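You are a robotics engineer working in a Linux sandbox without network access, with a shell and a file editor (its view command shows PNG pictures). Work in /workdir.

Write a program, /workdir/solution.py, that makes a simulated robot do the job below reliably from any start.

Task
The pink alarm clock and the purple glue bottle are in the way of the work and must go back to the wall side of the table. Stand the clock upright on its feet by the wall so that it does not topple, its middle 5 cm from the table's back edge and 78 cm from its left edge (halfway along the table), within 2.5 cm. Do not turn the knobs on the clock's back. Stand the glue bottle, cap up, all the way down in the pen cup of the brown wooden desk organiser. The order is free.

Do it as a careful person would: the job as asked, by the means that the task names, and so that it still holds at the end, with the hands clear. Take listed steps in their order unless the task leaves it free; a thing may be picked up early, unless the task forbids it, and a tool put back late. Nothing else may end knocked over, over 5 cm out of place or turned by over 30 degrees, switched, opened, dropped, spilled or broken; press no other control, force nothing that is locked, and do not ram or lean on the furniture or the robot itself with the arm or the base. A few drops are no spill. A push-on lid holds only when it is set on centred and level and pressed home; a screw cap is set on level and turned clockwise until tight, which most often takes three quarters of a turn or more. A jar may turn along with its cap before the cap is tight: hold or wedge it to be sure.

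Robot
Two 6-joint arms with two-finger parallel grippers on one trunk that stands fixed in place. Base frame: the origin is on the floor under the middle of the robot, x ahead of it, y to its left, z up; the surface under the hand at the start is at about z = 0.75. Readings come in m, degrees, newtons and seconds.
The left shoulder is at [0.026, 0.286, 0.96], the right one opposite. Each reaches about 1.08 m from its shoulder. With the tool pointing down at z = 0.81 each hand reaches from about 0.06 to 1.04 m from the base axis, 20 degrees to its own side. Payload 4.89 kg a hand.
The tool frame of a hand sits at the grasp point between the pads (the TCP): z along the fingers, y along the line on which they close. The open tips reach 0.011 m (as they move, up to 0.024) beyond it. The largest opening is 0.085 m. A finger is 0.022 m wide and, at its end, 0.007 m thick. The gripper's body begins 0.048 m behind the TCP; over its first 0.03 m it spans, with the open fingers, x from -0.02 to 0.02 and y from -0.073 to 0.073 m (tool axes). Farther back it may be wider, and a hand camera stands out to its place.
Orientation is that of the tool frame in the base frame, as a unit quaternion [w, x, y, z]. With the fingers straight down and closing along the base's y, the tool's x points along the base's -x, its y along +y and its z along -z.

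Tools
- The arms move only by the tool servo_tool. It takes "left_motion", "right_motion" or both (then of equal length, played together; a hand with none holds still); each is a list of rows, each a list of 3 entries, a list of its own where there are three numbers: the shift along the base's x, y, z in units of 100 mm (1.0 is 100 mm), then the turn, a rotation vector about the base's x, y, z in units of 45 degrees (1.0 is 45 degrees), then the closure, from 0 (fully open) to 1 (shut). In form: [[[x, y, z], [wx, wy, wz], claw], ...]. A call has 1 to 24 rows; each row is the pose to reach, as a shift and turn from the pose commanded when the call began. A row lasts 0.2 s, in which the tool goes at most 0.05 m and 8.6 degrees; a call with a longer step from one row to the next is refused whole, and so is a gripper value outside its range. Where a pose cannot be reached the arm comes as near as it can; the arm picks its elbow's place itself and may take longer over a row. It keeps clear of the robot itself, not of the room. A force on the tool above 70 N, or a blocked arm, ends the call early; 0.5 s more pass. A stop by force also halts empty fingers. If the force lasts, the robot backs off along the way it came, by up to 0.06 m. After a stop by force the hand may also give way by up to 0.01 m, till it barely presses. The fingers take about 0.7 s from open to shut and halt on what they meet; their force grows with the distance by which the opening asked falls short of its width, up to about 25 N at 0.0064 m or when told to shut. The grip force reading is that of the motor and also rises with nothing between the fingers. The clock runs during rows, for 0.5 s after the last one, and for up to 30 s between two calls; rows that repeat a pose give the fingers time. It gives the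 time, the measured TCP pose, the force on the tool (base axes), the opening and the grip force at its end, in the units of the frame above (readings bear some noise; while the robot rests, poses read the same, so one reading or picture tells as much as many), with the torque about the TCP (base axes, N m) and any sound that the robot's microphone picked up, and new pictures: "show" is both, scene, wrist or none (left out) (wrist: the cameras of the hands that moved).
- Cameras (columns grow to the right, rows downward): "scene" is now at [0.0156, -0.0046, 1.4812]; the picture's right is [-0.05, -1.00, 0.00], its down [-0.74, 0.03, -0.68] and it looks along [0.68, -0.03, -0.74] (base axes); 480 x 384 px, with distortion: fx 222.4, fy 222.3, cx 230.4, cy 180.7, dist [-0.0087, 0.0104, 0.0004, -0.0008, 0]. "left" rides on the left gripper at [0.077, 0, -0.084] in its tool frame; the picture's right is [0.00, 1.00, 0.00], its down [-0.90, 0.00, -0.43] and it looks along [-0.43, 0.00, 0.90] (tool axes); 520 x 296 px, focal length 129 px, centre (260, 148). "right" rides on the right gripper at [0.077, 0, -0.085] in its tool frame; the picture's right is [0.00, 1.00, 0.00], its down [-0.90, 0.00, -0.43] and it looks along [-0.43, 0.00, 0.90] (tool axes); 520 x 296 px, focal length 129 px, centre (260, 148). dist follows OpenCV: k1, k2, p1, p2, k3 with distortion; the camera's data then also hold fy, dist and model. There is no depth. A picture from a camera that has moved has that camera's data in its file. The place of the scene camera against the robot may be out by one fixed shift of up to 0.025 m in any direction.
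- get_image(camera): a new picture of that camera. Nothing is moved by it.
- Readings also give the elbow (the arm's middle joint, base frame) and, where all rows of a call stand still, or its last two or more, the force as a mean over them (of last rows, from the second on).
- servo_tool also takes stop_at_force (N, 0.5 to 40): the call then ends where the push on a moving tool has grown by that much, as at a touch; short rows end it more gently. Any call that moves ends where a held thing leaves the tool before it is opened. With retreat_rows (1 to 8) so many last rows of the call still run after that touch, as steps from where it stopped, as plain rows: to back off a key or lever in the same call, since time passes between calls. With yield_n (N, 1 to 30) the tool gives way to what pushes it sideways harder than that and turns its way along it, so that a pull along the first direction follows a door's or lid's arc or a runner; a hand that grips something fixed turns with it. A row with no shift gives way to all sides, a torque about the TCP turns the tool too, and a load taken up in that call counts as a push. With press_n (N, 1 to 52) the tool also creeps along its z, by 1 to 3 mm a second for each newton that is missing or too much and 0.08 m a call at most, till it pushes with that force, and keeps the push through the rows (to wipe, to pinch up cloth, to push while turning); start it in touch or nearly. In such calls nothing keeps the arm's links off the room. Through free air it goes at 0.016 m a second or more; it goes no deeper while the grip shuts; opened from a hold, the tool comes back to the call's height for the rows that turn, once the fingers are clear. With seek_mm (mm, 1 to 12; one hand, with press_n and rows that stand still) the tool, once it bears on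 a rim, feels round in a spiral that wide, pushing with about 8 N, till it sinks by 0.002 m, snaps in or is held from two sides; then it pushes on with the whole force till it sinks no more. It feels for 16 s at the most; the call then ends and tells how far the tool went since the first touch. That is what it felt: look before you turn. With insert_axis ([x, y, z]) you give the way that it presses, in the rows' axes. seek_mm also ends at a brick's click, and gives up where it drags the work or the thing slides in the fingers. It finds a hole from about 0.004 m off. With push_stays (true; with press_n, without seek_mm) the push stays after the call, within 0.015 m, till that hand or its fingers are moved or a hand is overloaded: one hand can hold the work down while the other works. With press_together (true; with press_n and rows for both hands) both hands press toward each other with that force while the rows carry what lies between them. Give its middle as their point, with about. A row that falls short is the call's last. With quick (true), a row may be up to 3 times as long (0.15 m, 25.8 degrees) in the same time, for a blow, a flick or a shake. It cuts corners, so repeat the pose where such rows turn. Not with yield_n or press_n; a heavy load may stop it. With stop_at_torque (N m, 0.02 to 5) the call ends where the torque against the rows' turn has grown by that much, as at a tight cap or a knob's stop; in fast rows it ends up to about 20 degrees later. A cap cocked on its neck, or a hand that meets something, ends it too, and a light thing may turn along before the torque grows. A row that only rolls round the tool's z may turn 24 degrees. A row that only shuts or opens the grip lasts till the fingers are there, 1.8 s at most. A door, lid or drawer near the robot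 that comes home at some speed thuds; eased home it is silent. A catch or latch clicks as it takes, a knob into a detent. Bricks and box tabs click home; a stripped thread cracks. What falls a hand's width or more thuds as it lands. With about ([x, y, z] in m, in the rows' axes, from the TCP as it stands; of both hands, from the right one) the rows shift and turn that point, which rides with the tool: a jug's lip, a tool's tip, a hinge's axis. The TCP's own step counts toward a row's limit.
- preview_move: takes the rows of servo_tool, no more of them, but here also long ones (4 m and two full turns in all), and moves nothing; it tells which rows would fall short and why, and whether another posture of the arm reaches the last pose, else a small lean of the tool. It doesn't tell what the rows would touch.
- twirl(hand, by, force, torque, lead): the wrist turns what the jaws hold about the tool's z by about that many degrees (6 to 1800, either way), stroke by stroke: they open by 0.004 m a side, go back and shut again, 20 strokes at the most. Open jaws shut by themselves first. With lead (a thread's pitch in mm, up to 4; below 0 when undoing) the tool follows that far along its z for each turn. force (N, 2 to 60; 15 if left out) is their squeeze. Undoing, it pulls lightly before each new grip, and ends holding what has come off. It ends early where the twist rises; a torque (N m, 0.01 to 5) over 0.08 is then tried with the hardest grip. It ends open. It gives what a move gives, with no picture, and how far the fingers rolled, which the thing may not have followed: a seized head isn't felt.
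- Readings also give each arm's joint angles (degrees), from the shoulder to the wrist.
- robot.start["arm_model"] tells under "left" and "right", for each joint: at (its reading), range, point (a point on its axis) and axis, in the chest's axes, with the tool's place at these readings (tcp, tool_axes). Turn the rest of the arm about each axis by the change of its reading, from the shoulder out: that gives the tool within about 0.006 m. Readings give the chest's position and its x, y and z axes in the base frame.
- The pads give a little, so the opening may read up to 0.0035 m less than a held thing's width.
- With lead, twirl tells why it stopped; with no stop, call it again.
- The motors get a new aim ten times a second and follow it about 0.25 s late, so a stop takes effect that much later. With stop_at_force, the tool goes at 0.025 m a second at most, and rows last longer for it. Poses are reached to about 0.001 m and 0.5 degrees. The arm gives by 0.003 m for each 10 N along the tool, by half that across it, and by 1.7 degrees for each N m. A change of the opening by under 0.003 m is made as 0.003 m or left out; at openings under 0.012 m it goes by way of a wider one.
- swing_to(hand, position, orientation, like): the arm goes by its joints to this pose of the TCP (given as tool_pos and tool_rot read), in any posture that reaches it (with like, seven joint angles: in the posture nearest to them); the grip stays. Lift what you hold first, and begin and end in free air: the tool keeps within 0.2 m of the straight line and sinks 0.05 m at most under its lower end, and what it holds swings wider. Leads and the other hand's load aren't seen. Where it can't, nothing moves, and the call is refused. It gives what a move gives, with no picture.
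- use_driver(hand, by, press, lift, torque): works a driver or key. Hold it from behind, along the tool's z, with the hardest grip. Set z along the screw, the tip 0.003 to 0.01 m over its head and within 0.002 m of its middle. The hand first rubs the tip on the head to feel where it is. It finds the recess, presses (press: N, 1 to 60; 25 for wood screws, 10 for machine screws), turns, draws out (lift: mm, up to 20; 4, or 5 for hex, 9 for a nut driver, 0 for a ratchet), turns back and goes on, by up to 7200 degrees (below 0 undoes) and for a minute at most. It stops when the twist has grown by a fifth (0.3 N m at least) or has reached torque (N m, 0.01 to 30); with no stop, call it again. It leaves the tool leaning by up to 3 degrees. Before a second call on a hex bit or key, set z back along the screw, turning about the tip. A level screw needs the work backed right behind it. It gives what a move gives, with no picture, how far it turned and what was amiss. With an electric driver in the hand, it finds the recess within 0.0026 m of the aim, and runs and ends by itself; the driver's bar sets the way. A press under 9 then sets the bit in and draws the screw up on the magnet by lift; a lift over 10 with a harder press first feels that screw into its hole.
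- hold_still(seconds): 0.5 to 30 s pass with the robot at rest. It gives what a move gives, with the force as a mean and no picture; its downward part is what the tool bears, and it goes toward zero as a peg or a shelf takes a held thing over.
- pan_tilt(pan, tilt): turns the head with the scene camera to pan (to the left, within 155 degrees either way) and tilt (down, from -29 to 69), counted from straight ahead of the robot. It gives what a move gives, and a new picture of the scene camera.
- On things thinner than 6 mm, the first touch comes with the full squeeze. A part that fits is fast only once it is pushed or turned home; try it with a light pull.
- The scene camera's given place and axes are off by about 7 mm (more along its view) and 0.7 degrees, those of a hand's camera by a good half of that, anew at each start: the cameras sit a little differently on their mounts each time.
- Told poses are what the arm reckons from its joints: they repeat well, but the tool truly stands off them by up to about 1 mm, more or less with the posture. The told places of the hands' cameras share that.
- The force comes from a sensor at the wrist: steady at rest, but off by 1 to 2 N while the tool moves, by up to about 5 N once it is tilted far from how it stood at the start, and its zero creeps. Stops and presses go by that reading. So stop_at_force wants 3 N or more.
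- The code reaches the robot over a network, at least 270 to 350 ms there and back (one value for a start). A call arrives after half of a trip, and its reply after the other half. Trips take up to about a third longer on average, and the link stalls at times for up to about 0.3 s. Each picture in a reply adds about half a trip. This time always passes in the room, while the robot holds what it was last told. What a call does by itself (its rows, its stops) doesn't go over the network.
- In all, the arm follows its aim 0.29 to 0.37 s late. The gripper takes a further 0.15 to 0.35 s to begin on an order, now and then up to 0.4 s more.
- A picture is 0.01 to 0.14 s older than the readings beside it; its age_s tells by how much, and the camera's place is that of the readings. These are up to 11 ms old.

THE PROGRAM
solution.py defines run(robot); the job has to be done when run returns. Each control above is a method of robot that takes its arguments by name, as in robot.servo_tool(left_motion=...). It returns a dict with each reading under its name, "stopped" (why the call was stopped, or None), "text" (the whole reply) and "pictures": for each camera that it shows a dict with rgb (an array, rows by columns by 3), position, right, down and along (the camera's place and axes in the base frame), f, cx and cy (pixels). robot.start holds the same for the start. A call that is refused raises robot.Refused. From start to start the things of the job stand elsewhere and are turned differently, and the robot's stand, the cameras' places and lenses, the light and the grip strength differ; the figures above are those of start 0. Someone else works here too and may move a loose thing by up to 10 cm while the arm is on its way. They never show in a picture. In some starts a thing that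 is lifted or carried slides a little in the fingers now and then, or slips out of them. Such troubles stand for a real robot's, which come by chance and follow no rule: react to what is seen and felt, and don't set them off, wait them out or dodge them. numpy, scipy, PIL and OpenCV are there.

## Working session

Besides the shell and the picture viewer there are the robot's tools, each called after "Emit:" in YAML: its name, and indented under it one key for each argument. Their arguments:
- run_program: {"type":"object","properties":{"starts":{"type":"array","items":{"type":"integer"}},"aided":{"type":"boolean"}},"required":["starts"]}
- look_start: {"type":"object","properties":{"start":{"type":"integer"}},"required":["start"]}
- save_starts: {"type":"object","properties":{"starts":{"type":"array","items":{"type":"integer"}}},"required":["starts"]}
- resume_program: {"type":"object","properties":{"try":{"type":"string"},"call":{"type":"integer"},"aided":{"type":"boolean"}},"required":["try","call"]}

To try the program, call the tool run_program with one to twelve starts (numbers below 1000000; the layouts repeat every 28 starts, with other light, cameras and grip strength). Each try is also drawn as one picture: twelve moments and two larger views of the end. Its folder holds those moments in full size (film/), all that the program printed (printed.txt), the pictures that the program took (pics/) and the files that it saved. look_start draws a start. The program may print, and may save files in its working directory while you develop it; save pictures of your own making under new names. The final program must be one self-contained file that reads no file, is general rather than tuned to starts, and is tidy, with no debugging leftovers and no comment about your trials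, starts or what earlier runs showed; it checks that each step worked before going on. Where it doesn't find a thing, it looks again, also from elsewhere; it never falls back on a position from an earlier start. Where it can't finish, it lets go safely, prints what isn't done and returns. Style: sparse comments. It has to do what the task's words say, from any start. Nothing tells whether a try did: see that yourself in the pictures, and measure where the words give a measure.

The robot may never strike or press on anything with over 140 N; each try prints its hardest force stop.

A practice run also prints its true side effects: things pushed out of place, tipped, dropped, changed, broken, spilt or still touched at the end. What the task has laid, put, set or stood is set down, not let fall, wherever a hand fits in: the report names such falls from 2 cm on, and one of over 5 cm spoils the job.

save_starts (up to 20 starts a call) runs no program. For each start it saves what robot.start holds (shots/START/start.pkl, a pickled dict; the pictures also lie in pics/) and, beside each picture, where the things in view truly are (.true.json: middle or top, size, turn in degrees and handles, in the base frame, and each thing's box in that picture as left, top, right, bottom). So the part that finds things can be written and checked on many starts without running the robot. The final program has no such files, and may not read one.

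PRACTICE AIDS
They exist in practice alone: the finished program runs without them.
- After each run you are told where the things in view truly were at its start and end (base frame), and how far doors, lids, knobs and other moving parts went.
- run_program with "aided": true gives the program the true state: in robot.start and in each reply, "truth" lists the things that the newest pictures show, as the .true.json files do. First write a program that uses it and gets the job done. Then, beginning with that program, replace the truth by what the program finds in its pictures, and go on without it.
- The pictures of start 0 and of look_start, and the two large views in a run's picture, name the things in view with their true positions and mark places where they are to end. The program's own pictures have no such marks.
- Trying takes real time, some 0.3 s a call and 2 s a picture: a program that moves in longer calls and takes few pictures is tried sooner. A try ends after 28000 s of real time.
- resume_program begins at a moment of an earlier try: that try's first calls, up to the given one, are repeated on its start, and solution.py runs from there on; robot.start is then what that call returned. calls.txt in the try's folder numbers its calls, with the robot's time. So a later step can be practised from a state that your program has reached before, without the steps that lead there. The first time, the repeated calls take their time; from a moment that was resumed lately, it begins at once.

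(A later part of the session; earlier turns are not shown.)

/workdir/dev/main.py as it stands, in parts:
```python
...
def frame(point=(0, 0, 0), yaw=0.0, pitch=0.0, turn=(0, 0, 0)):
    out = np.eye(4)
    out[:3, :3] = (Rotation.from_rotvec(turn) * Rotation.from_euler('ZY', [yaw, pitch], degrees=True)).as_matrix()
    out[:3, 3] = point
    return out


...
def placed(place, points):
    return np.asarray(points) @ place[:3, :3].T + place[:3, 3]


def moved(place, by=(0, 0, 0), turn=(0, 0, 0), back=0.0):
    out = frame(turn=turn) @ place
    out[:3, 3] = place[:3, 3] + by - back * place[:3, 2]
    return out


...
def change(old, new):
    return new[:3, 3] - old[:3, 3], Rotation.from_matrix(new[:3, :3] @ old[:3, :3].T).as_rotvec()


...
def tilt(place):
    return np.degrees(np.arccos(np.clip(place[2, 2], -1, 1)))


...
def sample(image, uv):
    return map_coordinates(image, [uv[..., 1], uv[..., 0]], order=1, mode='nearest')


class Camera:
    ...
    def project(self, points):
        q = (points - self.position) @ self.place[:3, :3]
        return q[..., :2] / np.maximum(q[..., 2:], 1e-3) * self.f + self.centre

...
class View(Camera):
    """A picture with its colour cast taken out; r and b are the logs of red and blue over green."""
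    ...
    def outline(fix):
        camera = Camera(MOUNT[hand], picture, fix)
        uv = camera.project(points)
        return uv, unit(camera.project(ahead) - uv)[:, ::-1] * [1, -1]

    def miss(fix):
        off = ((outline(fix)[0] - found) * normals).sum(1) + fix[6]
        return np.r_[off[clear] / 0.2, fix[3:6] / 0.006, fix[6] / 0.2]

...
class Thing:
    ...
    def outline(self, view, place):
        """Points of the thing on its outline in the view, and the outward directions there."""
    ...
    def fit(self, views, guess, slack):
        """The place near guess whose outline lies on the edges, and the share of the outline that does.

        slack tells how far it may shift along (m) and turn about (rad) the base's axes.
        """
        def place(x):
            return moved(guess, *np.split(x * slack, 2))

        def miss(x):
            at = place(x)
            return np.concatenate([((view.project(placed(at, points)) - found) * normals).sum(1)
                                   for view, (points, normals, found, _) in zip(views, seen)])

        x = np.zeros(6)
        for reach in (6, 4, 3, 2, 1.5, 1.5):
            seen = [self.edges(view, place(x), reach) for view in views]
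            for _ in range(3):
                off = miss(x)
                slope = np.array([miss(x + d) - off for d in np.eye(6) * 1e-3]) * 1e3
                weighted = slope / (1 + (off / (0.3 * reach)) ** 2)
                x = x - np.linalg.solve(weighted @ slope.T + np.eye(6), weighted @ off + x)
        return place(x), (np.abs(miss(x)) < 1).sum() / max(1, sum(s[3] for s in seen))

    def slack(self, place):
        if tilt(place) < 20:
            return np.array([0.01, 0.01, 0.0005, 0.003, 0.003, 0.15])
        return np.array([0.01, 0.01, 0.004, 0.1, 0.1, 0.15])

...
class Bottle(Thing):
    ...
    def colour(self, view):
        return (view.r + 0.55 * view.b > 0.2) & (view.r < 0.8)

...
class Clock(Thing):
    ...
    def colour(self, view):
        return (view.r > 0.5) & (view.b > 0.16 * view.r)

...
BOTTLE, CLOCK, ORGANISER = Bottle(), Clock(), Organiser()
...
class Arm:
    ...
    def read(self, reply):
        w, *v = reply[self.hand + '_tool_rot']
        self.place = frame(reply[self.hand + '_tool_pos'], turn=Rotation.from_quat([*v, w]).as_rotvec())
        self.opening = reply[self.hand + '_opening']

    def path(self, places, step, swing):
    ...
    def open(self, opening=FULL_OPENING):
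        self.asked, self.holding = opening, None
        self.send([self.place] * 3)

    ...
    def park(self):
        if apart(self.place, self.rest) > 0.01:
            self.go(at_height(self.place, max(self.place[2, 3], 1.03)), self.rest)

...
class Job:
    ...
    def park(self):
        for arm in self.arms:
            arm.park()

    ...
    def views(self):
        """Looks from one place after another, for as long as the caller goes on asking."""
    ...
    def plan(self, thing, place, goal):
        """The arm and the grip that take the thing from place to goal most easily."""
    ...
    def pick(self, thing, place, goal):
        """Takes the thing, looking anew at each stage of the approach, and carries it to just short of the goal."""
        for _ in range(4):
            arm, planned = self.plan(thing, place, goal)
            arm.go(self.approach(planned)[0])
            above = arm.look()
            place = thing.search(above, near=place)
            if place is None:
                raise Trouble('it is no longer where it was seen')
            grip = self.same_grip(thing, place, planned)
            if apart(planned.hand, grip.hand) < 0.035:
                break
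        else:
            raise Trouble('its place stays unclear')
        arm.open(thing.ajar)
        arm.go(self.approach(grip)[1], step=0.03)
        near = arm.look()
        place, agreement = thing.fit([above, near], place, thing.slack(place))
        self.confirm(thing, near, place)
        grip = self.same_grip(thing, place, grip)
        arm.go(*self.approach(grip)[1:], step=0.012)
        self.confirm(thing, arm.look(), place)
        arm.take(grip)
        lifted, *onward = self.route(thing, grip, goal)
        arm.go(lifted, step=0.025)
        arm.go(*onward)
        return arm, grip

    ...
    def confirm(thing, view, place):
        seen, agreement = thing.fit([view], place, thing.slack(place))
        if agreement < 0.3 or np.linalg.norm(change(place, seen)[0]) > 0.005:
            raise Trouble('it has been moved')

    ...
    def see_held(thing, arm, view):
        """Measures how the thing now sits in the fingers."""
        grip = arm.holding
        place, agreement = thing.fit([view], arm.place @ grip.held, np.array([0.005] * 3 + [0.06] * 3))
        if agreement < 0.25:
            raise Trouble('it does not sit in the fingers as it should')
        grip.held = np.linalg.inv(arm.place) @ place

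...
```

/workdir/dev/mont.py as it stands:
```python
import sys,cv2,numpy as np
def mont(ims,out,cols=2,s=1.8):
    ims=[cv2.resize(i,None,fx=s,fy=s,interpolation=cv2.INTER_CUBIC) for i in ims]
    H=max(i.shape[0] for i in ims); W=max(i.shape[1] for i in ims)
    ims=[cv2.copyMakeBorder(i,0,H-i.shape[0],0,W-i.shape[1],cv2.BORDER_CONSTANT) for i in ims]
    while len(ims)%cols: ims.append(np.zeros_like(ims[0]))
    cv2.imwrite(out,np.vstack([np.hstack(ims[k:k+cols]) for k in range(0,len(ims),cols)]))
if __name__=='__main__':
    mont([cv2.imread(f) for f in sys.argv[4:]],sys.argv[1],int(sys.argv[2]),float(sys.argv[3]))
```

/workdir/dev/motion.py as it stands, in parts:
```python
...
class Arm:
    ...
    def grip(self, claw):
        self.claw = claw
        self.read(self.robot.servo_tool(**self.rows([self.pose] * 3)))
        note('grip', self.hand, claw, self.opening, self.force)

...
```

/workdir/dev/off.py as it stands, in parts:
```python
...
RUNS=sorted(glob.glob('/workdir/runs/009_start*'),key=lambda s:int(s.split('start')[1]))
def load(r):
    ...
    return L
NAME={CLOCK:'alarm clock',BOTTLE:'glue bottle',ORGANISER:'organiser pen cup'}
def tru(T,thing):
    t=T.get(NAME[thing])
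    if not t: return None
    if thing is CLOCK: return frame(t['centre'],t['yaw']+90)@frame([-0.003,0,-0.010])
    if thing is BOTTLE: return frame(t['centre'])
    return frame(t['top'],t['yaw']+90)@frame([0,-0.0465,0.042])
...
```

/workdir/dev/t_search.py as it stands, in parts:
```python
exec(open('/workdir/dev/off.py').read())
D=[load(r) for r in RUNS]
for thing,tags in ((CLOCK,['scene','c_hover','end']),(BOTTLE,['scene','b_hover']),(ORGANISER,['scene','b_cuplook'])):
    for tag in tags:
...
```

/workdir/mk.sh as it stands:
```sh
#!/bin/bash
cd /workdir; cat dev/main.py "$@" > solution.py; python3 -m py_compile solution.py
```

```bash
cd /workdir; cut -c1-170 runs/020_start9/notes.txt; echo; sed -n '60,175p' runs/020_start14/notes.txt | grep -v "servo" | cut -c1-170 | head -50
```

```text
1 servo left 2.4 [0.6995, 0.52, 1.1005] [0.6, 0.1, 0.2] 0.0851  
2 servo right 5.2 [0.7001, -0.5199, 1.1001] [-1.4, -0.3, 0.5] 0.0851  
3 get_image {'camera': 'left'} 
   calibrate left 1.0
4 get_image {'camera': 'right'} 
   calibrate right 1.0
5 pan_tilt {'pan': 0, 'tilt': 47} 
   search the alarm clock [ 0.4795 -0.0946  0.811 ] yaw 0.3 tilt 0.0
6 pan_tilt {'pan': 0, 'tilt': 47} 
   search the desk organiser [ 1.0064 -0.1927  0.796 ] yaw 0.1 tilt 0.0
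7 pan_tilt {'pan': 0, 'tilt': 47} 
   search the glue bottle [0.3882 0.1479 0.818 ] yaw -0.0 tilt 0.0
8 preview ['right_motion'] right hand would fall short: row 3 (row 3: the arm would meet the other arm; short by 0.056 m and 0.0 degrees; another posture of the arm re
9 preview ['right_motion'] right hand would fall short: row 1, 2, 3 (row 1: the arm would meet the other arm; short by 0.043 m and 2.0 degrees; another posture of the 
   plan right [0.3814 0.1411 0.8665] yaw 45.0 tilt 135.0
11 servo right 18.4 [0.3461, 0.1065, 1.0157] [-0.4, 0.9, 0.6] 0.0851  
12 get_image {'camera': 'right'} 
   search the glue bottle [0.3642 0.1438 0.8179] yaw 0.8 tilt 0.1
13 servo right 21.3 [0.3463, 0.1066, 1.016] [-0.9, 0.6, 0.8] 0.0552  
14 servo right 23.1 [0.3256, 0.1032, 0.9124] [-0.3, -0.1, 1.0] 0.0552  
15 get_image {'camera': 'right'} 
   fit the glue bottle [0.3641 0.1443 0.8176] yaw 0.9 tilt 0.1 q 1.00 moved [-0.1  0.5 -0.3] [-0.  -0.   0.1]
   fit the glue bottle [0.364  0.1446 0.8174] yaw 1.1 tilt 0.1 q 1.00 moved [-0.1  0.2 -0.2] [-0.  -0.   0.2]
16 servo right 26.1 [0.3572, 0.1383, 0.8659] [-0.7, 0.6, 1.5] 0.0552  
17 get_image {'camera': 'right'} 
   fit the glue bottle [0.3639 0.1445 0.8172] yaw 0.9 tilt 0.1 q 0.93 moved [-0.2  0.2 -0.4] [ 0.  0. -0.]
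18 servo right 28.9 [0.3569, 0.1381, 0.8654] [-0.4, 0.7, 1.3] 0.0299  
19 servo right 31.3 [0.3575, 0.1375, 1.0361] [-0.1, 0.8, -0.1] 0.0299  
20 servo right 35.7 [0.9304, -0.1215, 1.0351] [-1.4, -1.0, 0.5] 0.0299  
21 get_image {'camera': 'right'} 
   search the desk organiser [ 0.9646 -0.1798  0.7959] yaw 0.1 tilt 0.0
22 servo right 37.8 [0.9561, -0.1249, 1.0188] [-1.0, -1.2, 0.1] 0.0299  
23 get_image {'camera': 'right'} 
   fit the glue bottle [ 0.9661 -0.1281  0.9714] yaw -14.5 tilt 0.5 q 0.89 moved [ 0.7 -0.8  1.1] [-0.6 -0.1  0.5]
   fit the desk organiser [ 0.9648 -0.1799  0.7959] yaw 0.1 tilt 0.1 q 0.78 moved [ 0.2 -0.1  0. ] [-0.  0. -0.]
24 servo right 39.6 [0.9566, -0.1252, 1.0098] [-0.9, -1.2, 0.0] 0.0299  
25 servo right 45.5 [0.9555, -0.126, 0.8939] [-0.4, -1.1, 0.1] 0.0299  
26 servo right 46.9 [0.9562, -0.1252, 0.8839] [-0.8, -1.2, 0.5] 0.0299  
27 servo right 49.6 [0.9558, -0.1253, 0.8689] [-0.7, -1.1, 2.1] 0.0299 stopped in row 9 (right hand): the force on the tool changed by as muc 
   lower gap -0.0004
28 servo right 51.6 [0.9557, -0.1254, 0.8689] [-0.6, -1.1, 0.6] 0.0381  
29 servo right 53.8 [0.9079, -0.1135, 0.9187] [-0.9, -1.0, 0.4] 0.0381  
30 servo right 56.0 [0.9079, -0.1134, 0.9188] [-0.6, -1.0, 0.4] 0.0851  
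31 get_image {'camera': 'right'} 
   fit the glue bottle [ 0.9661 -0.1278  0.821 ] yaw -14.9 tilt 0.5 q 0.32 moved [ 0.4  0.6 -0.8] [-0.3  0.3 -0. ]
32 servo right 60.7 [0.7004, -0.52, 1.1004] [-0.8, -0.6, 1.3] 0.0851  
34 servo left 63.5 [0.6997, 0.75, 1.0299] [0.6, -0.2, 0.7] 0.0851  
35 get_image {'camera': 'left'} 
   edge 1 0.8987782455301907
37 servo left 68.9 [0.8501, 0.119, 0.9993] [0.0, -0.5, -0.1] 0.0851  
38 get_image {'camera': 'left'} 
   edge 0 0.994647738380577
   clock_goal [0.94464774 0.11877825 0.811     ]
39 servo left 73.0 [0.7, 0.5199, 1.1007] [-0.3, -0.5, -0.3] 0.0851  
40 pan_tilt {'pan': 0, 'tilt': 47} 
   search the alarm clock [ 0.4795 -0.0956  0.811 ] yaw -3.3 tilt 0.0
   plan left [ 0.4825 -0.0958  0.8365] yaw -3.3 tilt 130.0
42 servo left 79.7 [0.4285, -0.0927, 0.9814] [0.7, -0.6, 0.0] 0.0851  
43 get_image {'camera': 'left'} 
   search the alarm clock [ 0.4576 -0.0912  0.8108] yaw 1.2 tilt 0.1
44 servo left 82.2 [0.4288, -0.0922, 0.9815] [1.1, -0.8, -0.1] 0.0851  
45 servo left 84.0 [0.4109, -0.0928, 0.8781] [-0.7, -0.9, -0.3] 0.0851  
46 get_image {'camera': 'left'} 
   fit the alarm clock [ 0.4576 -0.0914  0.8108] yaw 0.9 tilt 0.2 q 0.79 moved [ 0.  -0.2  0.1] [ 0.  -0.1 -0.3]
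   fit the alarm clock [ 0.4577 -0.0915  0.8109] yaw 0.5 tilt 0.2 q 0.81 moved [ 0.1 -0.1  0. ] [-0.  -0.  -0.5]
47 servo left 87.1 [0.4607, -0.091, 0.8362] [0.1, -0.5, -0.4] 0.0851  
48 get_image {'camera': 'left'} 
   fit the alarm clock [ 0.458  -0.0916  0.8108] yaw 0.6 tilt 0.3 q 0.35 moved [ 0.5 -0.3 -0.1] [-0.  -0.1 -0.3]
49 servo left 89.6 [0.4612, -0.091, 0.8363] [-0.5, 0.0, 0.1] 0.0825  
50 servo left 91.5 [0.4605, -0.0908, 0.9159] [-0.2, -0.5, -2.0] 0.0825  
51 servo left 95.3 [0.8843, 0.1223, 0.9163] [0.2, -0.3, -1.5] 0.0825  
52 servo left 97.7 [0.9546, 0.1231, 0.9071] [0.8, -0.2, -1.6] 0.0825  
53 get_image {'camera': 'left'} 
   fit the alarm clock [0.9515 0.1223 0.8809] yaw -0.2 tilt 1.9 q 0.64 moved [-0.1 -0.8 -0.7] [-0.1 -1.9 -0.3]
54 servo left 99.6 [0.9559, 0.1231, 0.8872] [0.5, -0.5, -1.3] 0.0825  
55 get_image {'camera': 'left'} 
   fit the alarm clock [0.9515 0.1225 0.8614] yaw -0.3 tilt 0.5 q 0.61 moved [-0.5  0.3  0.4] [ 0.2 -0.4 -0.3]
56 servo left 101.5 [0.9554, 0.1231, 0.8815] [0.4, -0.9, -1.7] 0.0825  
57 servo left 103.7 [0.9567, 0.1237, 0.8515] [0.7, -0.6, -1.5] 0.0825  
58 servo left 106.4 [0.9563, 0.1236, 0.8371] [-0.6, -0.1, -0.4] 0.0825 stopped in row 9 (left hand): the force on the tool changed by as much 
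   lower gap 0.0004
59 servo left 108.0 [0.9563, 0.1237, 0.8371] [0.1, 0.0, -0.5] 0.0851  
60 servo left 110.2 [0.9047, 0.1237, 0.884] [0.9, -0.4, 0.2] 0.0851  
61 servo left 111.9 [0.9048, 0.1236, 0.884] [0.8, -0.5, 0.3] 0.0851  
62 get_image {'camera': 'left'} 
   fit the alarm clock [0.9491 0.1242 0.8105] yaw -1.1 tilt 0.7 q 0.91 moved [-2.6  1.5 -0.5] [-0.1 -0.6 -1.1]
63 servo left 114.1 [0.9048, 0.1236, 0.8841] [0.9, -0.3, 0.1] 0.0851  
64 servo left 116.3 [0.8528, 0.1226, 0.9314] [0.6, -0.7, 0.4] 0.0851  
65 servo left 117.9 [0.8529, 0.1226, 0.9314] [0.6, -0.5, 0.2] 0.0851  
66 servo left 119.5 [0.8529, 0.1226, 0.9314] [0.5, -0.7, 0.2] 0.0851  
67 servo left 123.5 [0.7001, 0.5201, 1.1005] [-0.1, -0.3, 0.2] 0.0851  
68 servo right 125.1 [0.7004, -0.5197, 1.0999] [-0.9, -0.6, 0.3] 0.0851  

   search the alarm clock [ 0.4564 -0.0914  0.8106] yaw -0.2 tilt 0.1
46 get_image {'camera': 'left'} 
   fit the alarm clock [ 0.4566 -0.0914  0.8102] yaw -0.1 tilt 0.3 q 0.76 moved [ 0.2 -0.  -0.4] [-0.1 -0.1  0.1]
   fit the alarm clock [ 0.4567 -0.0914  0.8102] yaw -0.1 tilt 0.3 q 0.80 moved [ 0.1 -0.  -0. ] [-0. -0. -0.]
48 get_image {'camera': 'left'} 
   fit the alarm clock [ 0.4537 -0.0912  0.8096] yaw 1.6 tilt 0.3 q 0.29 moved [-2.9  0.2 -0.6] [ 0.  -0.   1.7]
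57 get_image {'camera': 'left'} 
   edge 1 0.8987177279801206
60 get_image {'camera': 'left'} 
   edge 0 0.9944005460350714
   clock_goal [0.94440055 0.11871773 0.811     ]
62 pan_tilt {'pan': 0, 'tilt': 47} 
   search the alarm clock [ 0.4718 -0.0939  0.811 ] yaw 2.3 tilt 0.0
   plan left [ 0.4748 -0.0938  0.8365] yaw 2.3 tilt 130.0
65 get_image {'camera': 'left'} 
   search the alarm clock [ 0.4563 -0.0914  0.8107] yaw 0.1 tilt 0.1
68 get_image {'camera': 'left'} 
   fit the alarm clock [ 0.4566 -0.0912  0.8102] yaw -0.3 tilt 0.2 q 0.78 moved [ 0.4  0.2 -0.5] [-0.  -0.1 -0.4]
   fit the alarm clock [ 0.4569 -0.091   0.8101] yaw 0.3 tilt 0.3 q 0.81 moved [ 0.3  0.2 -0.1] [-0.  -0.   0.5]
70 get_image {'camera': 'left'} 
   fit the alarm clock [ 0.4562 -0.0915  0.8102] yaw 4.2 tilt 0.3 q 0.28 moved [-0.4 -0.3  0.1] [-0.1 -0.   4.5]
79 get_image {'camera': 'left'} 
   edge 1 0.8986992564202936
82 get_image {'camera': 'left'} 
   edge 0 0.9944453897564395
   clock_goal [0.94444539 0.11869926 0.811     ]
84 pan_tilt {'pan': 0, 'tilt': 47} 
   search the alarm clock [ 0.4718 -0.095   0.811 ] yaw -0.2 tilt 0.0
   plan left [ 0.4748 -0.095   0.8365] yaw -0.2 tilt 130.0
87 get_image {'camera': 'left'} 
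   search the alarm clock [ 0.4562 -0.091   0.8108] yaw -0.2 tilt 0.1
90 get_image {'camera': 'left'} 
   fit the alarm clock [ 0.4566 -0.0911  0.8104] yaw -0.1 tilt 0.2 q 0.80 moved [ 0.3 -0.1 -0.4] [-0.  -0.1  0.1]
   fit the alarm clock [ 0.4569 -0.0911  0.8103] yaw 0.1 tilt 0.3 q 0.82 moved [ 0.3  0.  -0.1] [-0.  -0.   0.2]
92 get_image {'camera': 'left'} 
   fit the alarm clock [ 0.4566 -0.0915  0.8102] yaw 3.5 tilt 0.3 q 0.29 moved [-0.  -0.4 -0.2] [-0.1 -0.1  3.6]
101 get_image {'camera': 'left'} 
   edge 1 0.8981991852152877
104 get_image {'camera': 'left'} 
   edge 0 0.9948956388283553
   clock_goal [0.94489564 0.11819919 0.811     ]
106 pan_tilt {'pan': 0, 'tilt': 47} 
   search the alarm clock [ 0.4717 -0.094   0.811 ] yaw 2.7 tilt 0.0
   plan left [ 0.4747 -0.0939  0.8365] yaw 2.7 tilt 130.0
109 get_image {'camera': 'left'} 
   search the alarm clock [ 0.4562 -0.0912  0.8107] yaw 0.3 tilt 0.1
112 get_image {'camera': 'left'} 
   fit the alarm clock [ 0.4566 -0.0912  0.8103] yaw 0.2 tilt 0.3 q 0.78 moved [ 0.3  0.  -0.4] [-0.  -0.1 -0.1]
   fit the alarm clock [ 0.4566 -0.0912  0.8103] yaw 0.1 tilt 0.3 q 0.82 moved [ 0. -0. -0.] [-0.  -0.  -0.1]
114 get_image {'camera': 'left'} 
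```

```bash
cd /workdir; grep -n -B16 -A14 "left the tool" runs/020_start14/notes.txt | cut -c1-190; grep -A3 "servo left.*0.836" runs/020_start14/notes.txt | grep fit | cut -c1-150; cat > dev/pv.py <<'E'
import pickle,sys,numpy as np
sys.path[:0]=['/workdir/dev']
from mont import mont
ims=[]
for a in sys.argv[3:]:
    r,ks=a.split(':'); L=pickle.load(open(f'/workdir/runs/{r}/calls.pkl','rb'))
    for k in ks.split(','):
        ims+=[np.ascontiguousarray(p['rgb'][:,:,::-1]) for p in L[int(k)][2]['pictures'].values()]
mont(ims,'/tmp/a.png',int(sys.argv[1]),float(sys.argv[2]))
E
python3 dev/pv.py 2 1.7 020_start14:46,48,35,38 020_start9:53,62,23,31
```

```text
222-171 servo left 320.9 [0.7004, 0.5195, 1.1011] [-1.8, -2.1, 0.1] 0.0853  
223-172 pan_tilt {'pan': 0, 'tilt': 47} 
224-   search the alarm clock [ 0.4721 -0.0943  0.811 ] yaw 2.3 tilt 0.0
225-   plan left [ 0.4751 -0.0942  0.8365] yaw 2.3 tilt 130.0
226-174 servo left 327.6 [0.4207, -0.0968, 0.9811] [-1.9, -1.8, 0.7] 0.0853  
227-175 get_image {'camera': 'left'} 
228-   search the alarm clock [ 0.4562 -0.0916  0.8106] yaw -0.3 tilt 0.1
229-176 servo left 329.9 [0.4208, -0.0967, 0.9809] [-1.6, -1.7, 0.6] 0.0853  
230-177 servo left 331.7 [0.4097, -0.0907, 0.8779] [-1.2, -1.2, 0.8] 0.0853  
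231-178 get_image {'camera': 'left'} 
232-   fit the alarm clock [ 0.4565 -0.0915  0.8104] yaw -0.2 tilt 0.3 q 0.78 moved [ 0.3  0.1 -0.2] [-0.  -0.1  0.1]
233-   fit the alarm clock [ 0.4568 -0.0914  0.8103] yaw 0.1 tilt 0.3 q 0.80 moved [ 0.2  0.1 -0. ] [-0.  -0.   0.3]
234-179 servo left 334.7 [0.4594, -0.0916, 0.8359] [-2.1, -2.2, 0.7] 0.0853  
235-180 get_image {'camera': 'left'} 
236-   fit the alarm clock [ 0.4576 -0.0915  0.8107] yaw 4.5 tilt 0.3 q 0.31 moved [ 1.  -0.   0.3] [-0.1 -0.   4.8]
237-181 servo left 337.3 [0.4591, -0.0912, 0.8358] [-2.4, -1.7, 1.2] 0.0823  
238:182 servo left 339.0 [0.4596, -0.0917, 0.9164] [-2.3, -1.7, 0.5] 0.0788 stopped in row 4 (left hand): the held thing left the tool; the comman 
239-183 servo left 341.1 [0.4595, -0.0919, 0.9167] [-2.2, -2.1, 0.6] 0.0853  
240-184 servo left 343.3 [0.4058, -0.0915, 0.9608] [-1.7, -1.7, 0.7] 0.0853  
241-185 servo left 344.9 [0.4059, -0.0916, 0.9608] [-1.2, -2.1, 0.4] 0.0853  
242-186 servo left 346.5 [0.4059, -0.0916, 0.9608] [-1.7, -2.3, 0.9] 0.0853  
243-187 servo left 351.5 [0.7002, 0.5202, 1.1007] [-1.3, -1.6, 0.5] 0.0853  
244-188 servo right 353.1 [0.7007, -0.5196, 1.1] [0.2, 0.1, 0.6] 0.0853  
245-190 servo left 355.8 [0.6995, 0.7498, 1.0302] [-0.7, -1.0, 0.6] 0.0853  
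246-191 get_image {'camera': 'left'} 
247-   edge 1 0.8988195968256706
248-193 servo left 361.4 [0.8501, 0.1186, 0.9993] [-0.7, -1.0, 0.5] 0.0853  
249-194 get_image {'camera': 'left'} 
250-   edge 0 0.9946888778760136
251-   clock_goal [0.94468888 0.1188196  0.811     ]
252-195 servo left 365.4 [0.6997, 0.5205, 1.1008] [-2.0, -1.8, 0.5] 0.0853  
   fit the alarm clock [ 0.4561 -0.0922  0.8102] yaw -0.7 tilt 0.3 q 0.29 moved [-0.4 -0.8 -0.4] [-0.  -0.1 -0.7]
```

View /tmp/a.png

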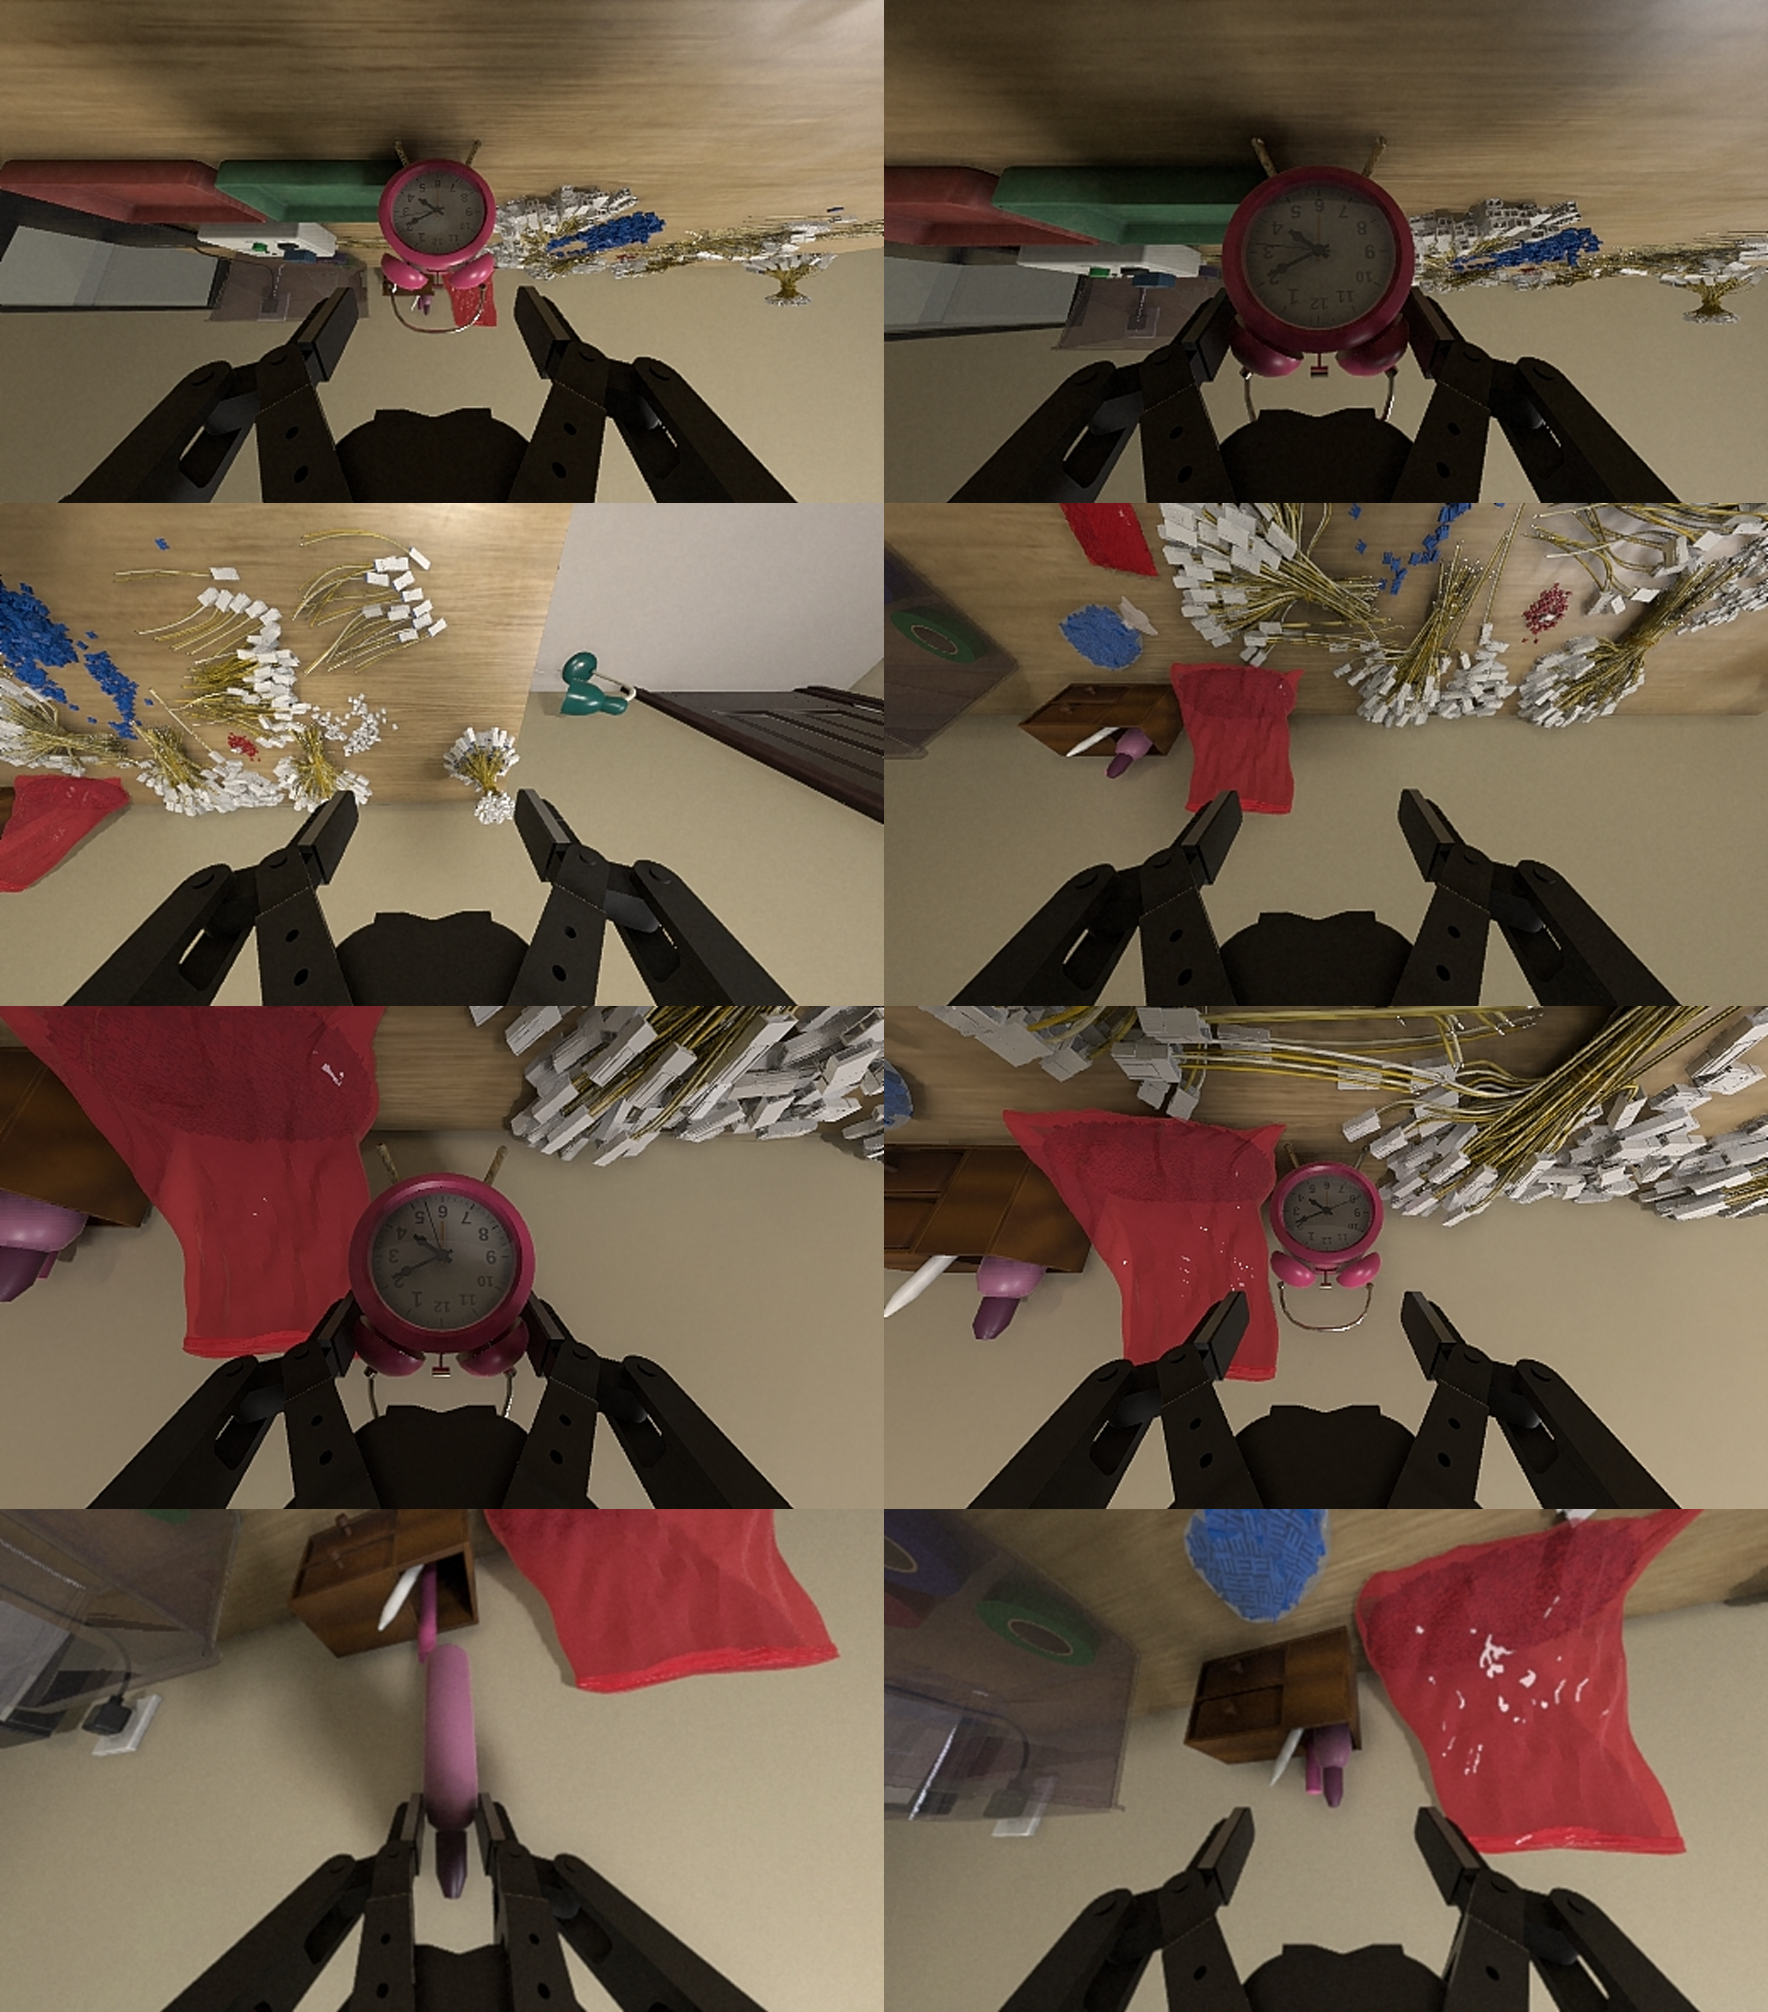

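```bash
cd /workdir; python3 - <<'E'
s=open('dev/main.py').read()
def rep(a,b):
    global s
    assert s.count(a)==1,(s.count(a),a)
    s=s.replace(a,b)
rep('''        return place(x), (np.abs(miss(x)) < 1).sum() / max(1, sum(s[3] for s in seen))
''','''        close = max(1, 0.0012 * views[-1].f / np.linalg.norm(views[-1].position - guess[:3, 3]))
        return place(x), (np.abs(miss(x)) < close).sum() / max(1, sum(s[3] for s in seen))
''')
rep('''        seen, agreement = thing.fit([view], place, thing.slack(place))
        if agreement < 0.3 or np.linalg.norm(change(place, seen)[0]) > 0.005:
''','''        seen = thing.fit([view], place, thing.slack(place))[0]
        if thing.cover(view, seen) < 0.6 or np.linalg.norm(change(place, seen)[0]) > 0.006:
''')
rep('''    def slack(self, place):''','''    def cover(self, view, place, above=0.0):
        """The share of the outline, from the height above on, that has the thing's colour just inside it."""
        points, normals = self.outline(view, place)
        points = placed(place, points)
        depth = max(1.5, 0.004 * view.f / np.linalg.norm(view.position - place[:3, 3]))
        inside = (view.project(points) - depth * normals)[points[:, 2] > above]
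        return sample(self.colour(view) * 1.0, inside).sum() / max(10, len(inside))

    def slack(self, place):''')
rep('''        place, agreement = thing.fit([view], arm.place @ grip.held, np.array([0.005] * 3 + [0.06] * 3))
        if agreement < 0.25:''','''        place = thing.fit([view], arm.place @ grip.held, np.array([0.005] * 3 + [0.06] * 3))[0]
        if thing.cover(view, place) < 0.6:''')
rep("place, agreement = thing.fit([above, near], place, thing.slack(place))","place = thing.fit([above, near], place, thing.slack(place))[0]")
open('dev/main.py','w').write(s)
E
cat > dev/t_cover.py <<'E'
exec(open('/workdir/dev/off.py').read())
D=[load(r) for r in RUNS]
for thing,tags in ((CLOCK,['c_pre','c_at','c_above','c_low','c_back']),(BOTTLE,['b_pre','b_at','b_above','b_back','b_check'])):
    for tag in tags:
        out=[]
        for L in D:
            ls=[l for l in L if l['tag']==tag][:1]
            if not ls: continue
            l=ls[0]; p=tru(l['truth'],thing); v=View(l['pic'],l['fix']); ab=0.85 if tag in('b_back','b_check') else 0
            sl=np.array([0.002, 0.002, 0.01, 0.03, 0.03, 0.001]) if ab else thing.slack(p)
            f,q=thing.fit([v],p,sl); f2,q2=thing.fit([v],moved(p,[0,0.03,0]),sl)
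            out.append('%.2f/%.2f(%.2f)'%(q,thing.cover(v,f,ab),thing.cover(v,f2,ab)))
        print(tag,*out)
out=[]
for L in D:
    for l in [l for l in L if l['tag'] in('b_cuplook',)][:1]:
        v=View(l['pic'],l['fix']); p=frame(np.array(l['truth']['organiser pen cup']['top'])+[.001,.005,.068])
        f,q=BOTTLE.fit([v],p,np.array([0.002, 0.002, 0.01, 0.03, 0.03, 0.001])); out.append('%.2f/%.2f %.0f'%(q,BOTTLE.cover(v,f,.85),change(p,f)[0][2]*1000))
print('empty',out)
E
python3 dev/t_cover.py
cat > dev/x_reach.py <<'E'

def run(robot):
    job = Job(robot); job.park()
    n = [0]; _re = Arm.reaches
    def re(self, *p): n[0] += 1; return _re(self, *p)
    Arm.reaches = re
    f = open('notes.txt', 'a')
    for tx, ty in ((0.599, 0.17), (0.649, -0.08)):
        goal = frame([tx + .368, ty - .249, .822], -15)
        job.places = {CLOCK: frame([tx - .139, ty - .211, .811])}
        for x in (0.22, 0.27, 0.35, 0.5):
            row = []
            for y in (0.39, 0.29, 0.18, 0.05, -0.08, -0.18):
                n[0] = 0
                try:
                    a, g = job.plan(BOTTLE, frame([x, y, .818]), goal)
                    row.append('%s y%.0f l%.0f n%d' % (a.hand[0], np.degrees(np.arctan2(-g.hand[0, 1], g.hand[1, 1])), 180 - tilt(g.hand), n[0]))
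                except Trouble: row.append('NONE')
            print('bottle', tx, ty, x, row, file=f, flush=True)
    job.places = {}
    for tx, ty in ((0.599, 0.17), (0.599, -0.08), (0.649, -0.08), (0.649, 0.17)):
        goal = frame([tx + .355, ty, .811])
        for dx, dy in ((0, 0), (-.1, 0), (-.07, -.07), (-.07, .07)):
            row = []
            for yaw in (0, -30, 30, -70, 70):
                n[0] = 0
                try:
                    a, g = job.plan(CLOCK, frame([tx - .142 + dx, ty - .211 + dy, .811], yaw), goal)
                    row.append('%s y%.0f l%.0f n%d' % (a.hand[0], np.degrees(np.arctan2(-g.hand[0, 1], g.hand[1, 1])), 180 - tilt(g.hand), n[0]))
                except Trouble: row.append('NONE')
            print('clock', tx, ty, dx, dy, row, file=f, flush=True)
E
./mk.sh dev/x_reach.py
```

```text
c_pre 0.74/0.94(0.23) 0.77/0.93(0.21) 0.71/0.93(0.23) 0.73/0.92(0.19) 0.78/0.94(0.24) 0.70/0.93(0.23) 0.75/0.92(0.22) 0.73/0.91(0.21) 0.72/0.91(0.23) 0.69/0.92(0.22)
c_at 0.34/0.34(0.12) 0.33/0.27(0.12) 0.36/0.34(0.11) 0.30/0.21(0.12) 0.41/0.53(0.15) 0.36/0.30(0.13) 0.33/0.24(0.11) 0.33/0.21(0.10) 0.36/0.32(0.11) 0.27/0.17(0.09)
c_above 0.57/0.75(0.22) 0.55/0.73(0.21) 0.58/0.82(0.13) 0.41/0.69(0.13) 0.56/0.76(0.21) 0.62/0.92(0.21) 0.49/0.65(0.16) 0.47/0.61(0.16) 0.53/0.73(0.20)
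c_low 0.62/0.82(0.14) 0.53/0.73(0.18) 0.59/0.83(0.14) 0.48/0.66(0.13) 0.62/0.78(0.22) 0.49/0.68(0.16) 0.50/0.63(0.15) 0.56/0.73(0.18)
c_back 0.83/0.97(0.21) 0.81/0.94(0.21) 0.81/0.97(0.22) 0.78/0.95(0.22) 0.83/0.96(0.22) 0.86/0.95(0.17) 0.66/0.83(0.12) 0.82/0.93(0.20) 0.83/0.96(0.22)
b_pre 0.97/1.00(0.35) 1.00/1.00(0.32) 1.00/1.00(0.32) 0.98/1.00(0.33) 0.99/1.00(0.33) 1.00/1.00(0.32) 1.00/1.00(0.32) 1.00/1.00(0.33) 0.99/1.00(0.35)
b_at 0.86/1.00(0.00) 0.99/1.00(0.33) 0.99/1.00(0.33) 0.99/1.00(0.34) 1.00/1.00(0.33) 0.98/1.00(0.33) 1.00/1.00(0.33) 0.99/1.00(0.34) 0.99/1.00(0.34)
b_above 0.90/0.96(0.31) 0.89/0.96(0.25) 0.90/0.95(0.27) 0.89/0.95(0.30) 0.91/0.96(0.27) 0.88/0.98(0.25) 0.94/0.97(0.28) 0.86/0.96(0.30) 0.92/0.96(0.01)
b_back 0.30/1.00(0.00) 0.37/1.00(0.00) 0.26/1.00(0.00) 0.30/1.00(0.00) 0.38/1.00(0.00) 0.29/1.00(0.00) 0.36/1.00(0.00) 0.26/1.00(0.00) 0.31/1.00(0.00)
b_check 0.27/1.00(0.00) 0.25/1.00(0.00) 0.29/1.00(0.00) 0.25/1.00(0.00) 0.37/1.00(0.00) 0.29/1.00(0.00) 0.31/1.00(0.00) 0.24/1.00(0.00) 0.32/1.00(0.00)
empty ['0.10/0.17 -1', '0.11/0.11 -4', '0.09/0.11 -5', '0.08/0.20 -2', '0.08/0.10 2', '0.08/0.14 -1', '0.09/0.13 -4', '0.07/0.13 -3', '0.09/0.09 -1']
```

Emit:
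run_program:
  starts: [9]
  aided: true

```text
start 9: the program ran to its end; ended at 139 s after 350 calls; force stops 0; side effects: none; picture: runs/021_start9/film.png
truly, at the start (base frame, m): alarm clock middle [0.46, -0.091, 0.821], turned -90.0 degrees; work table middle [0.599, 0.12, 0.375], turned -90.0 degrees; glue bottle middle [0.365, 0.145, 0.818], turned 1.0 degrees; organiser pen cup top [0.966, -0.134, 0.754], turned -90.0 degrees; checker power switch middle [0.588, -0.297, 0.791], turned to -12.0 degrees (shut -12.0, open 12.0); checker test key middle [0.588, -0.335, 0.794], slid to -0.0 (shut 0.0, open 0.003); alarm switch middle [0.482, -0.086, 0.831], slid to 0.0 (shut 0.0, open 0.009); clip checker middle [0.615, -0.335, 0.778], turned -90.0 degrees; pass tray middle [0.503, -0.197, 0.763], turned -90.0 degrees; clock alarm knob middle [0.483, -0.075, 0.813], turned to -0.0 degrees (shut 0.0, open 360.0); flexible wire lead middle [0.678, -0.312, 0.754], turned -178.0 degrees; rework tray middle [0.503, -0.377, 0.763], turned -90.0 degrees; flexible wire lead middle [0.691, -0.318, 0.754], turned 179.0 degrees; flexible wire lead middle [0.612, 0.462, 0.754], turned 26.0 degrees; stiff wire lead middle [0.74, 0.382, 0.769], turned -173.0 degrees; glue bottle cap middle [0.365, 0.145, 0.88], turned 1.0 degrees
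truly, at the end (base frame, m): alarm clock middle [0.46, -0.091, 0.821], turned -90.0 degrees; work table middle [0.599, 0.12, 0.375], turned -90.0 degrees; glue bottle middle [0.365, 0.145, 0.818], turned 1.0 degrees; organiser pen cup top [0.966, -0.134, 0.754], turned -90.0 degrees; stiff wire lead middle [0.694, 0.466, 0.775], turned -179.0 degrees; stiff wire lead middle [0.707, 0.449, 0.77], turned -167.0 degrees; stiff wire lead middle [0.722, 0.469, 0.769], turned -19.0 degrees; stiff wire lead middle [0.727, 0.436, 0.772], turned -168.0 degrees; stiff wire lead middle [0.695, 0.44, 0.77], turned -11.0 degrees; stiff wire lead middle [0.694, 0.477, 0.771], turned -176.0 degrees; stiff wire lead middle [0.732, 0.453, 0.767], turned -10.0 degrees; stiff wire lead middle [0.695, 0.45, 0.764], turned 18.0 degrees; stiff wire lead middle [0.731, 0.453, 0.765], turned -174.0 degrees; stiff wire lead middle [0.677, 0.453, 0.763], turned 20.0 degrees; stiff wire lead middle [0.715, 0.421, 0.766], turned -35.0 degrees; stiff wire lead middle [0.745, 0.435, 0.769], turned 171.0 degrees
truly, parts that move: checker power switch turns from -12 (shut) to 12 (open) degrees: -12 at the start, -12 to -12 on the way, -12 at the end; checker test key slides from 0 (shut) to 3 (open) mm: -0 at the start, -0 to -0 on the way, -0 at the end; alarm switch slides from 0 (shut) to 9 (open) mm: 0 at the start, 0 to 0 on the way, 0 at the end; clock alarm knob turns from 0 (shut) to 360 (open) degrees: -0 at the start, -0 to -0 on the way, -0 at the end
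```

```bash
cd /workdir; d=$(ls -d runs/* | tail -1); cat $d/notes.txt | tr -d "'"
```

```text
bottle 0.599 0.17 0.22 [l y105 l45 n6, l y90 l45 n3, l y90 l45 n1, l y90 l45 n2, r y-90 l45 n1, r y-90 l45 n1]
bottle 0.599 0.17 0.27 [r y105 l45 n3, r y105 l45 n3, l y75 l45 n1, l y75 l45 n2, r y-75 l45 n1, r y-75 l45 n1]
bottle 0.599 0.17 0.35 [r y60 l45 n1, r y60 l45 n1, l y60 l45 n1, r y-60 l45 n2, r y-60 l45 n1, r y-60 l45 n1]
bottle 0.599 0.17 0.5 [r y45 l45 n1, r y15 l45 n1, r y-0 l45 n1, r y-15 l45 n1, l y-0 l45 n1, l y-15 l45 n1]
bottle 0.649 -0.08 0.22 [NONE, NONE, r y105 l45 n1, r y-105 l45 n2, r y-90 l45 n1, r y-90 l45 n1]
bottle 0.649 -0.08 0.27 [r y105 l45 n3, r y105 l45 n3, r y75 l45 n1, r y-90 l45 n2, r y-75 l45 n1, r y-75 l45 n1]
bottle 0.649 -0.08 0.35 [r y60 l45 n1, r y60 l45 n1, r y60 l45 n1, r y-60 l45 n2, r y-60 l45 n1, r y-60 l45 n1]
bottle 0.649 -0.08 0.5 [r y45 l45 n1, r y15 l45 n1, r y-0 l45 n1, r y-15 l45 n1, r y-15 l45 n1, r y-30 l45 n1]
clock 0.599 0.17 0 0 [l y-0 l50 n1, l y-30 l50 n1, l y30 l50 n1, l y-70 l50 n1, l y-110 l50 n1]
clock 0.599 0.17 -0.1 0 [l y-0 l50 n1, l y-30 l50 n1, l y30 l50 n1, l y-70 l50 n1, l y70 l50 n1]
clock 0.599 0.17 -0.07 -0.07 [l y-0 l50 n1, l y-30 l50 n1, l y30 l42 n2, l y-70 l50 n1, l y-110 l50 n1]
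clock 0.599 0.17 -0.07 0.07 [l y-0 l50 n1, l y-30 l50 n1, l y30 l50 n1, l y-70 l50 n1, l y70 l50 n1]
clock 0.599 -0.08 0 0 [l y-0 l34 n8, l y-30 l50 n1, r y-150 l50 n1, r y-70 l50 n1, r y-110 l50 n1]
clock 0.599 -0.08 -0.1 0 [NONE, r y150 l50 n1, r y-150 l50 n1, r y-70 l50 n1, r y-110 l50 n1]
clock 0.599 -0.08 -0.07 -0.07 [NONE, r y150 l50 n2, r y-150 l50 n1, r y-70 l50 n1, r y-110 l50 n1]
clock 0.599 -0.08 -0.07 0.07 [r y180 l50 n2, l y-30 l50 n1, r y-150 l50 n1, r y-70 l50 n1, r y-110 l50 n1]
clock 0.649 -0.08 0 0 [r y-0 l50 n2, r y-30 l50 n1, r y-150 l50 n2, r y-70 l50 n1, r y70 l50 n1]
clock 0.649 -0.08 -0.1 0 [NONE, r y-30 l50 n2, r y-150 l50 n1, r y-70 l50 n1, r y-110 l50 n1]
clock 0.649 -0.08 -0.07 -0.07 [NONE, r y150 l50 n2, r y-150 l50 n1, r y-70 l50 n1, r y-110 l50 n1]
clock 0.649 -0.08 -0.07 0.07 [r y180 l50 n5, r y-30 l50 n1, r y-150 l50 n2, r y-70 l50 n1, r y-110 l50 n1]
clock 0.649 0.17 0 0 [l y-0 l50 n1, l y-30 l50 n1, l y30 l50 n1, l y-70 l50 n1, l y-110 l50 n1]
clock 0.649 0.17 -0.1 0 [l y-0 l50 n1, l y-30 l50 n1, l y30 l50 n1, l y-70 l50 n1, l y-110 l50 n1]
clock 0.649 0.17 -0.07 -0.07 [l y-0 l50 n1, l y-30 l50 n1, l y30 l42 n3, l y-70 l50 n1, l y-110 l50 n1]
clock 0.649 0.17 -0.07 0.07 [l y-0 l50 n1, l y-30 l50 n1, l y30 l50 n1, l y-70 l50 n1, l y70 l50 n1]
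```

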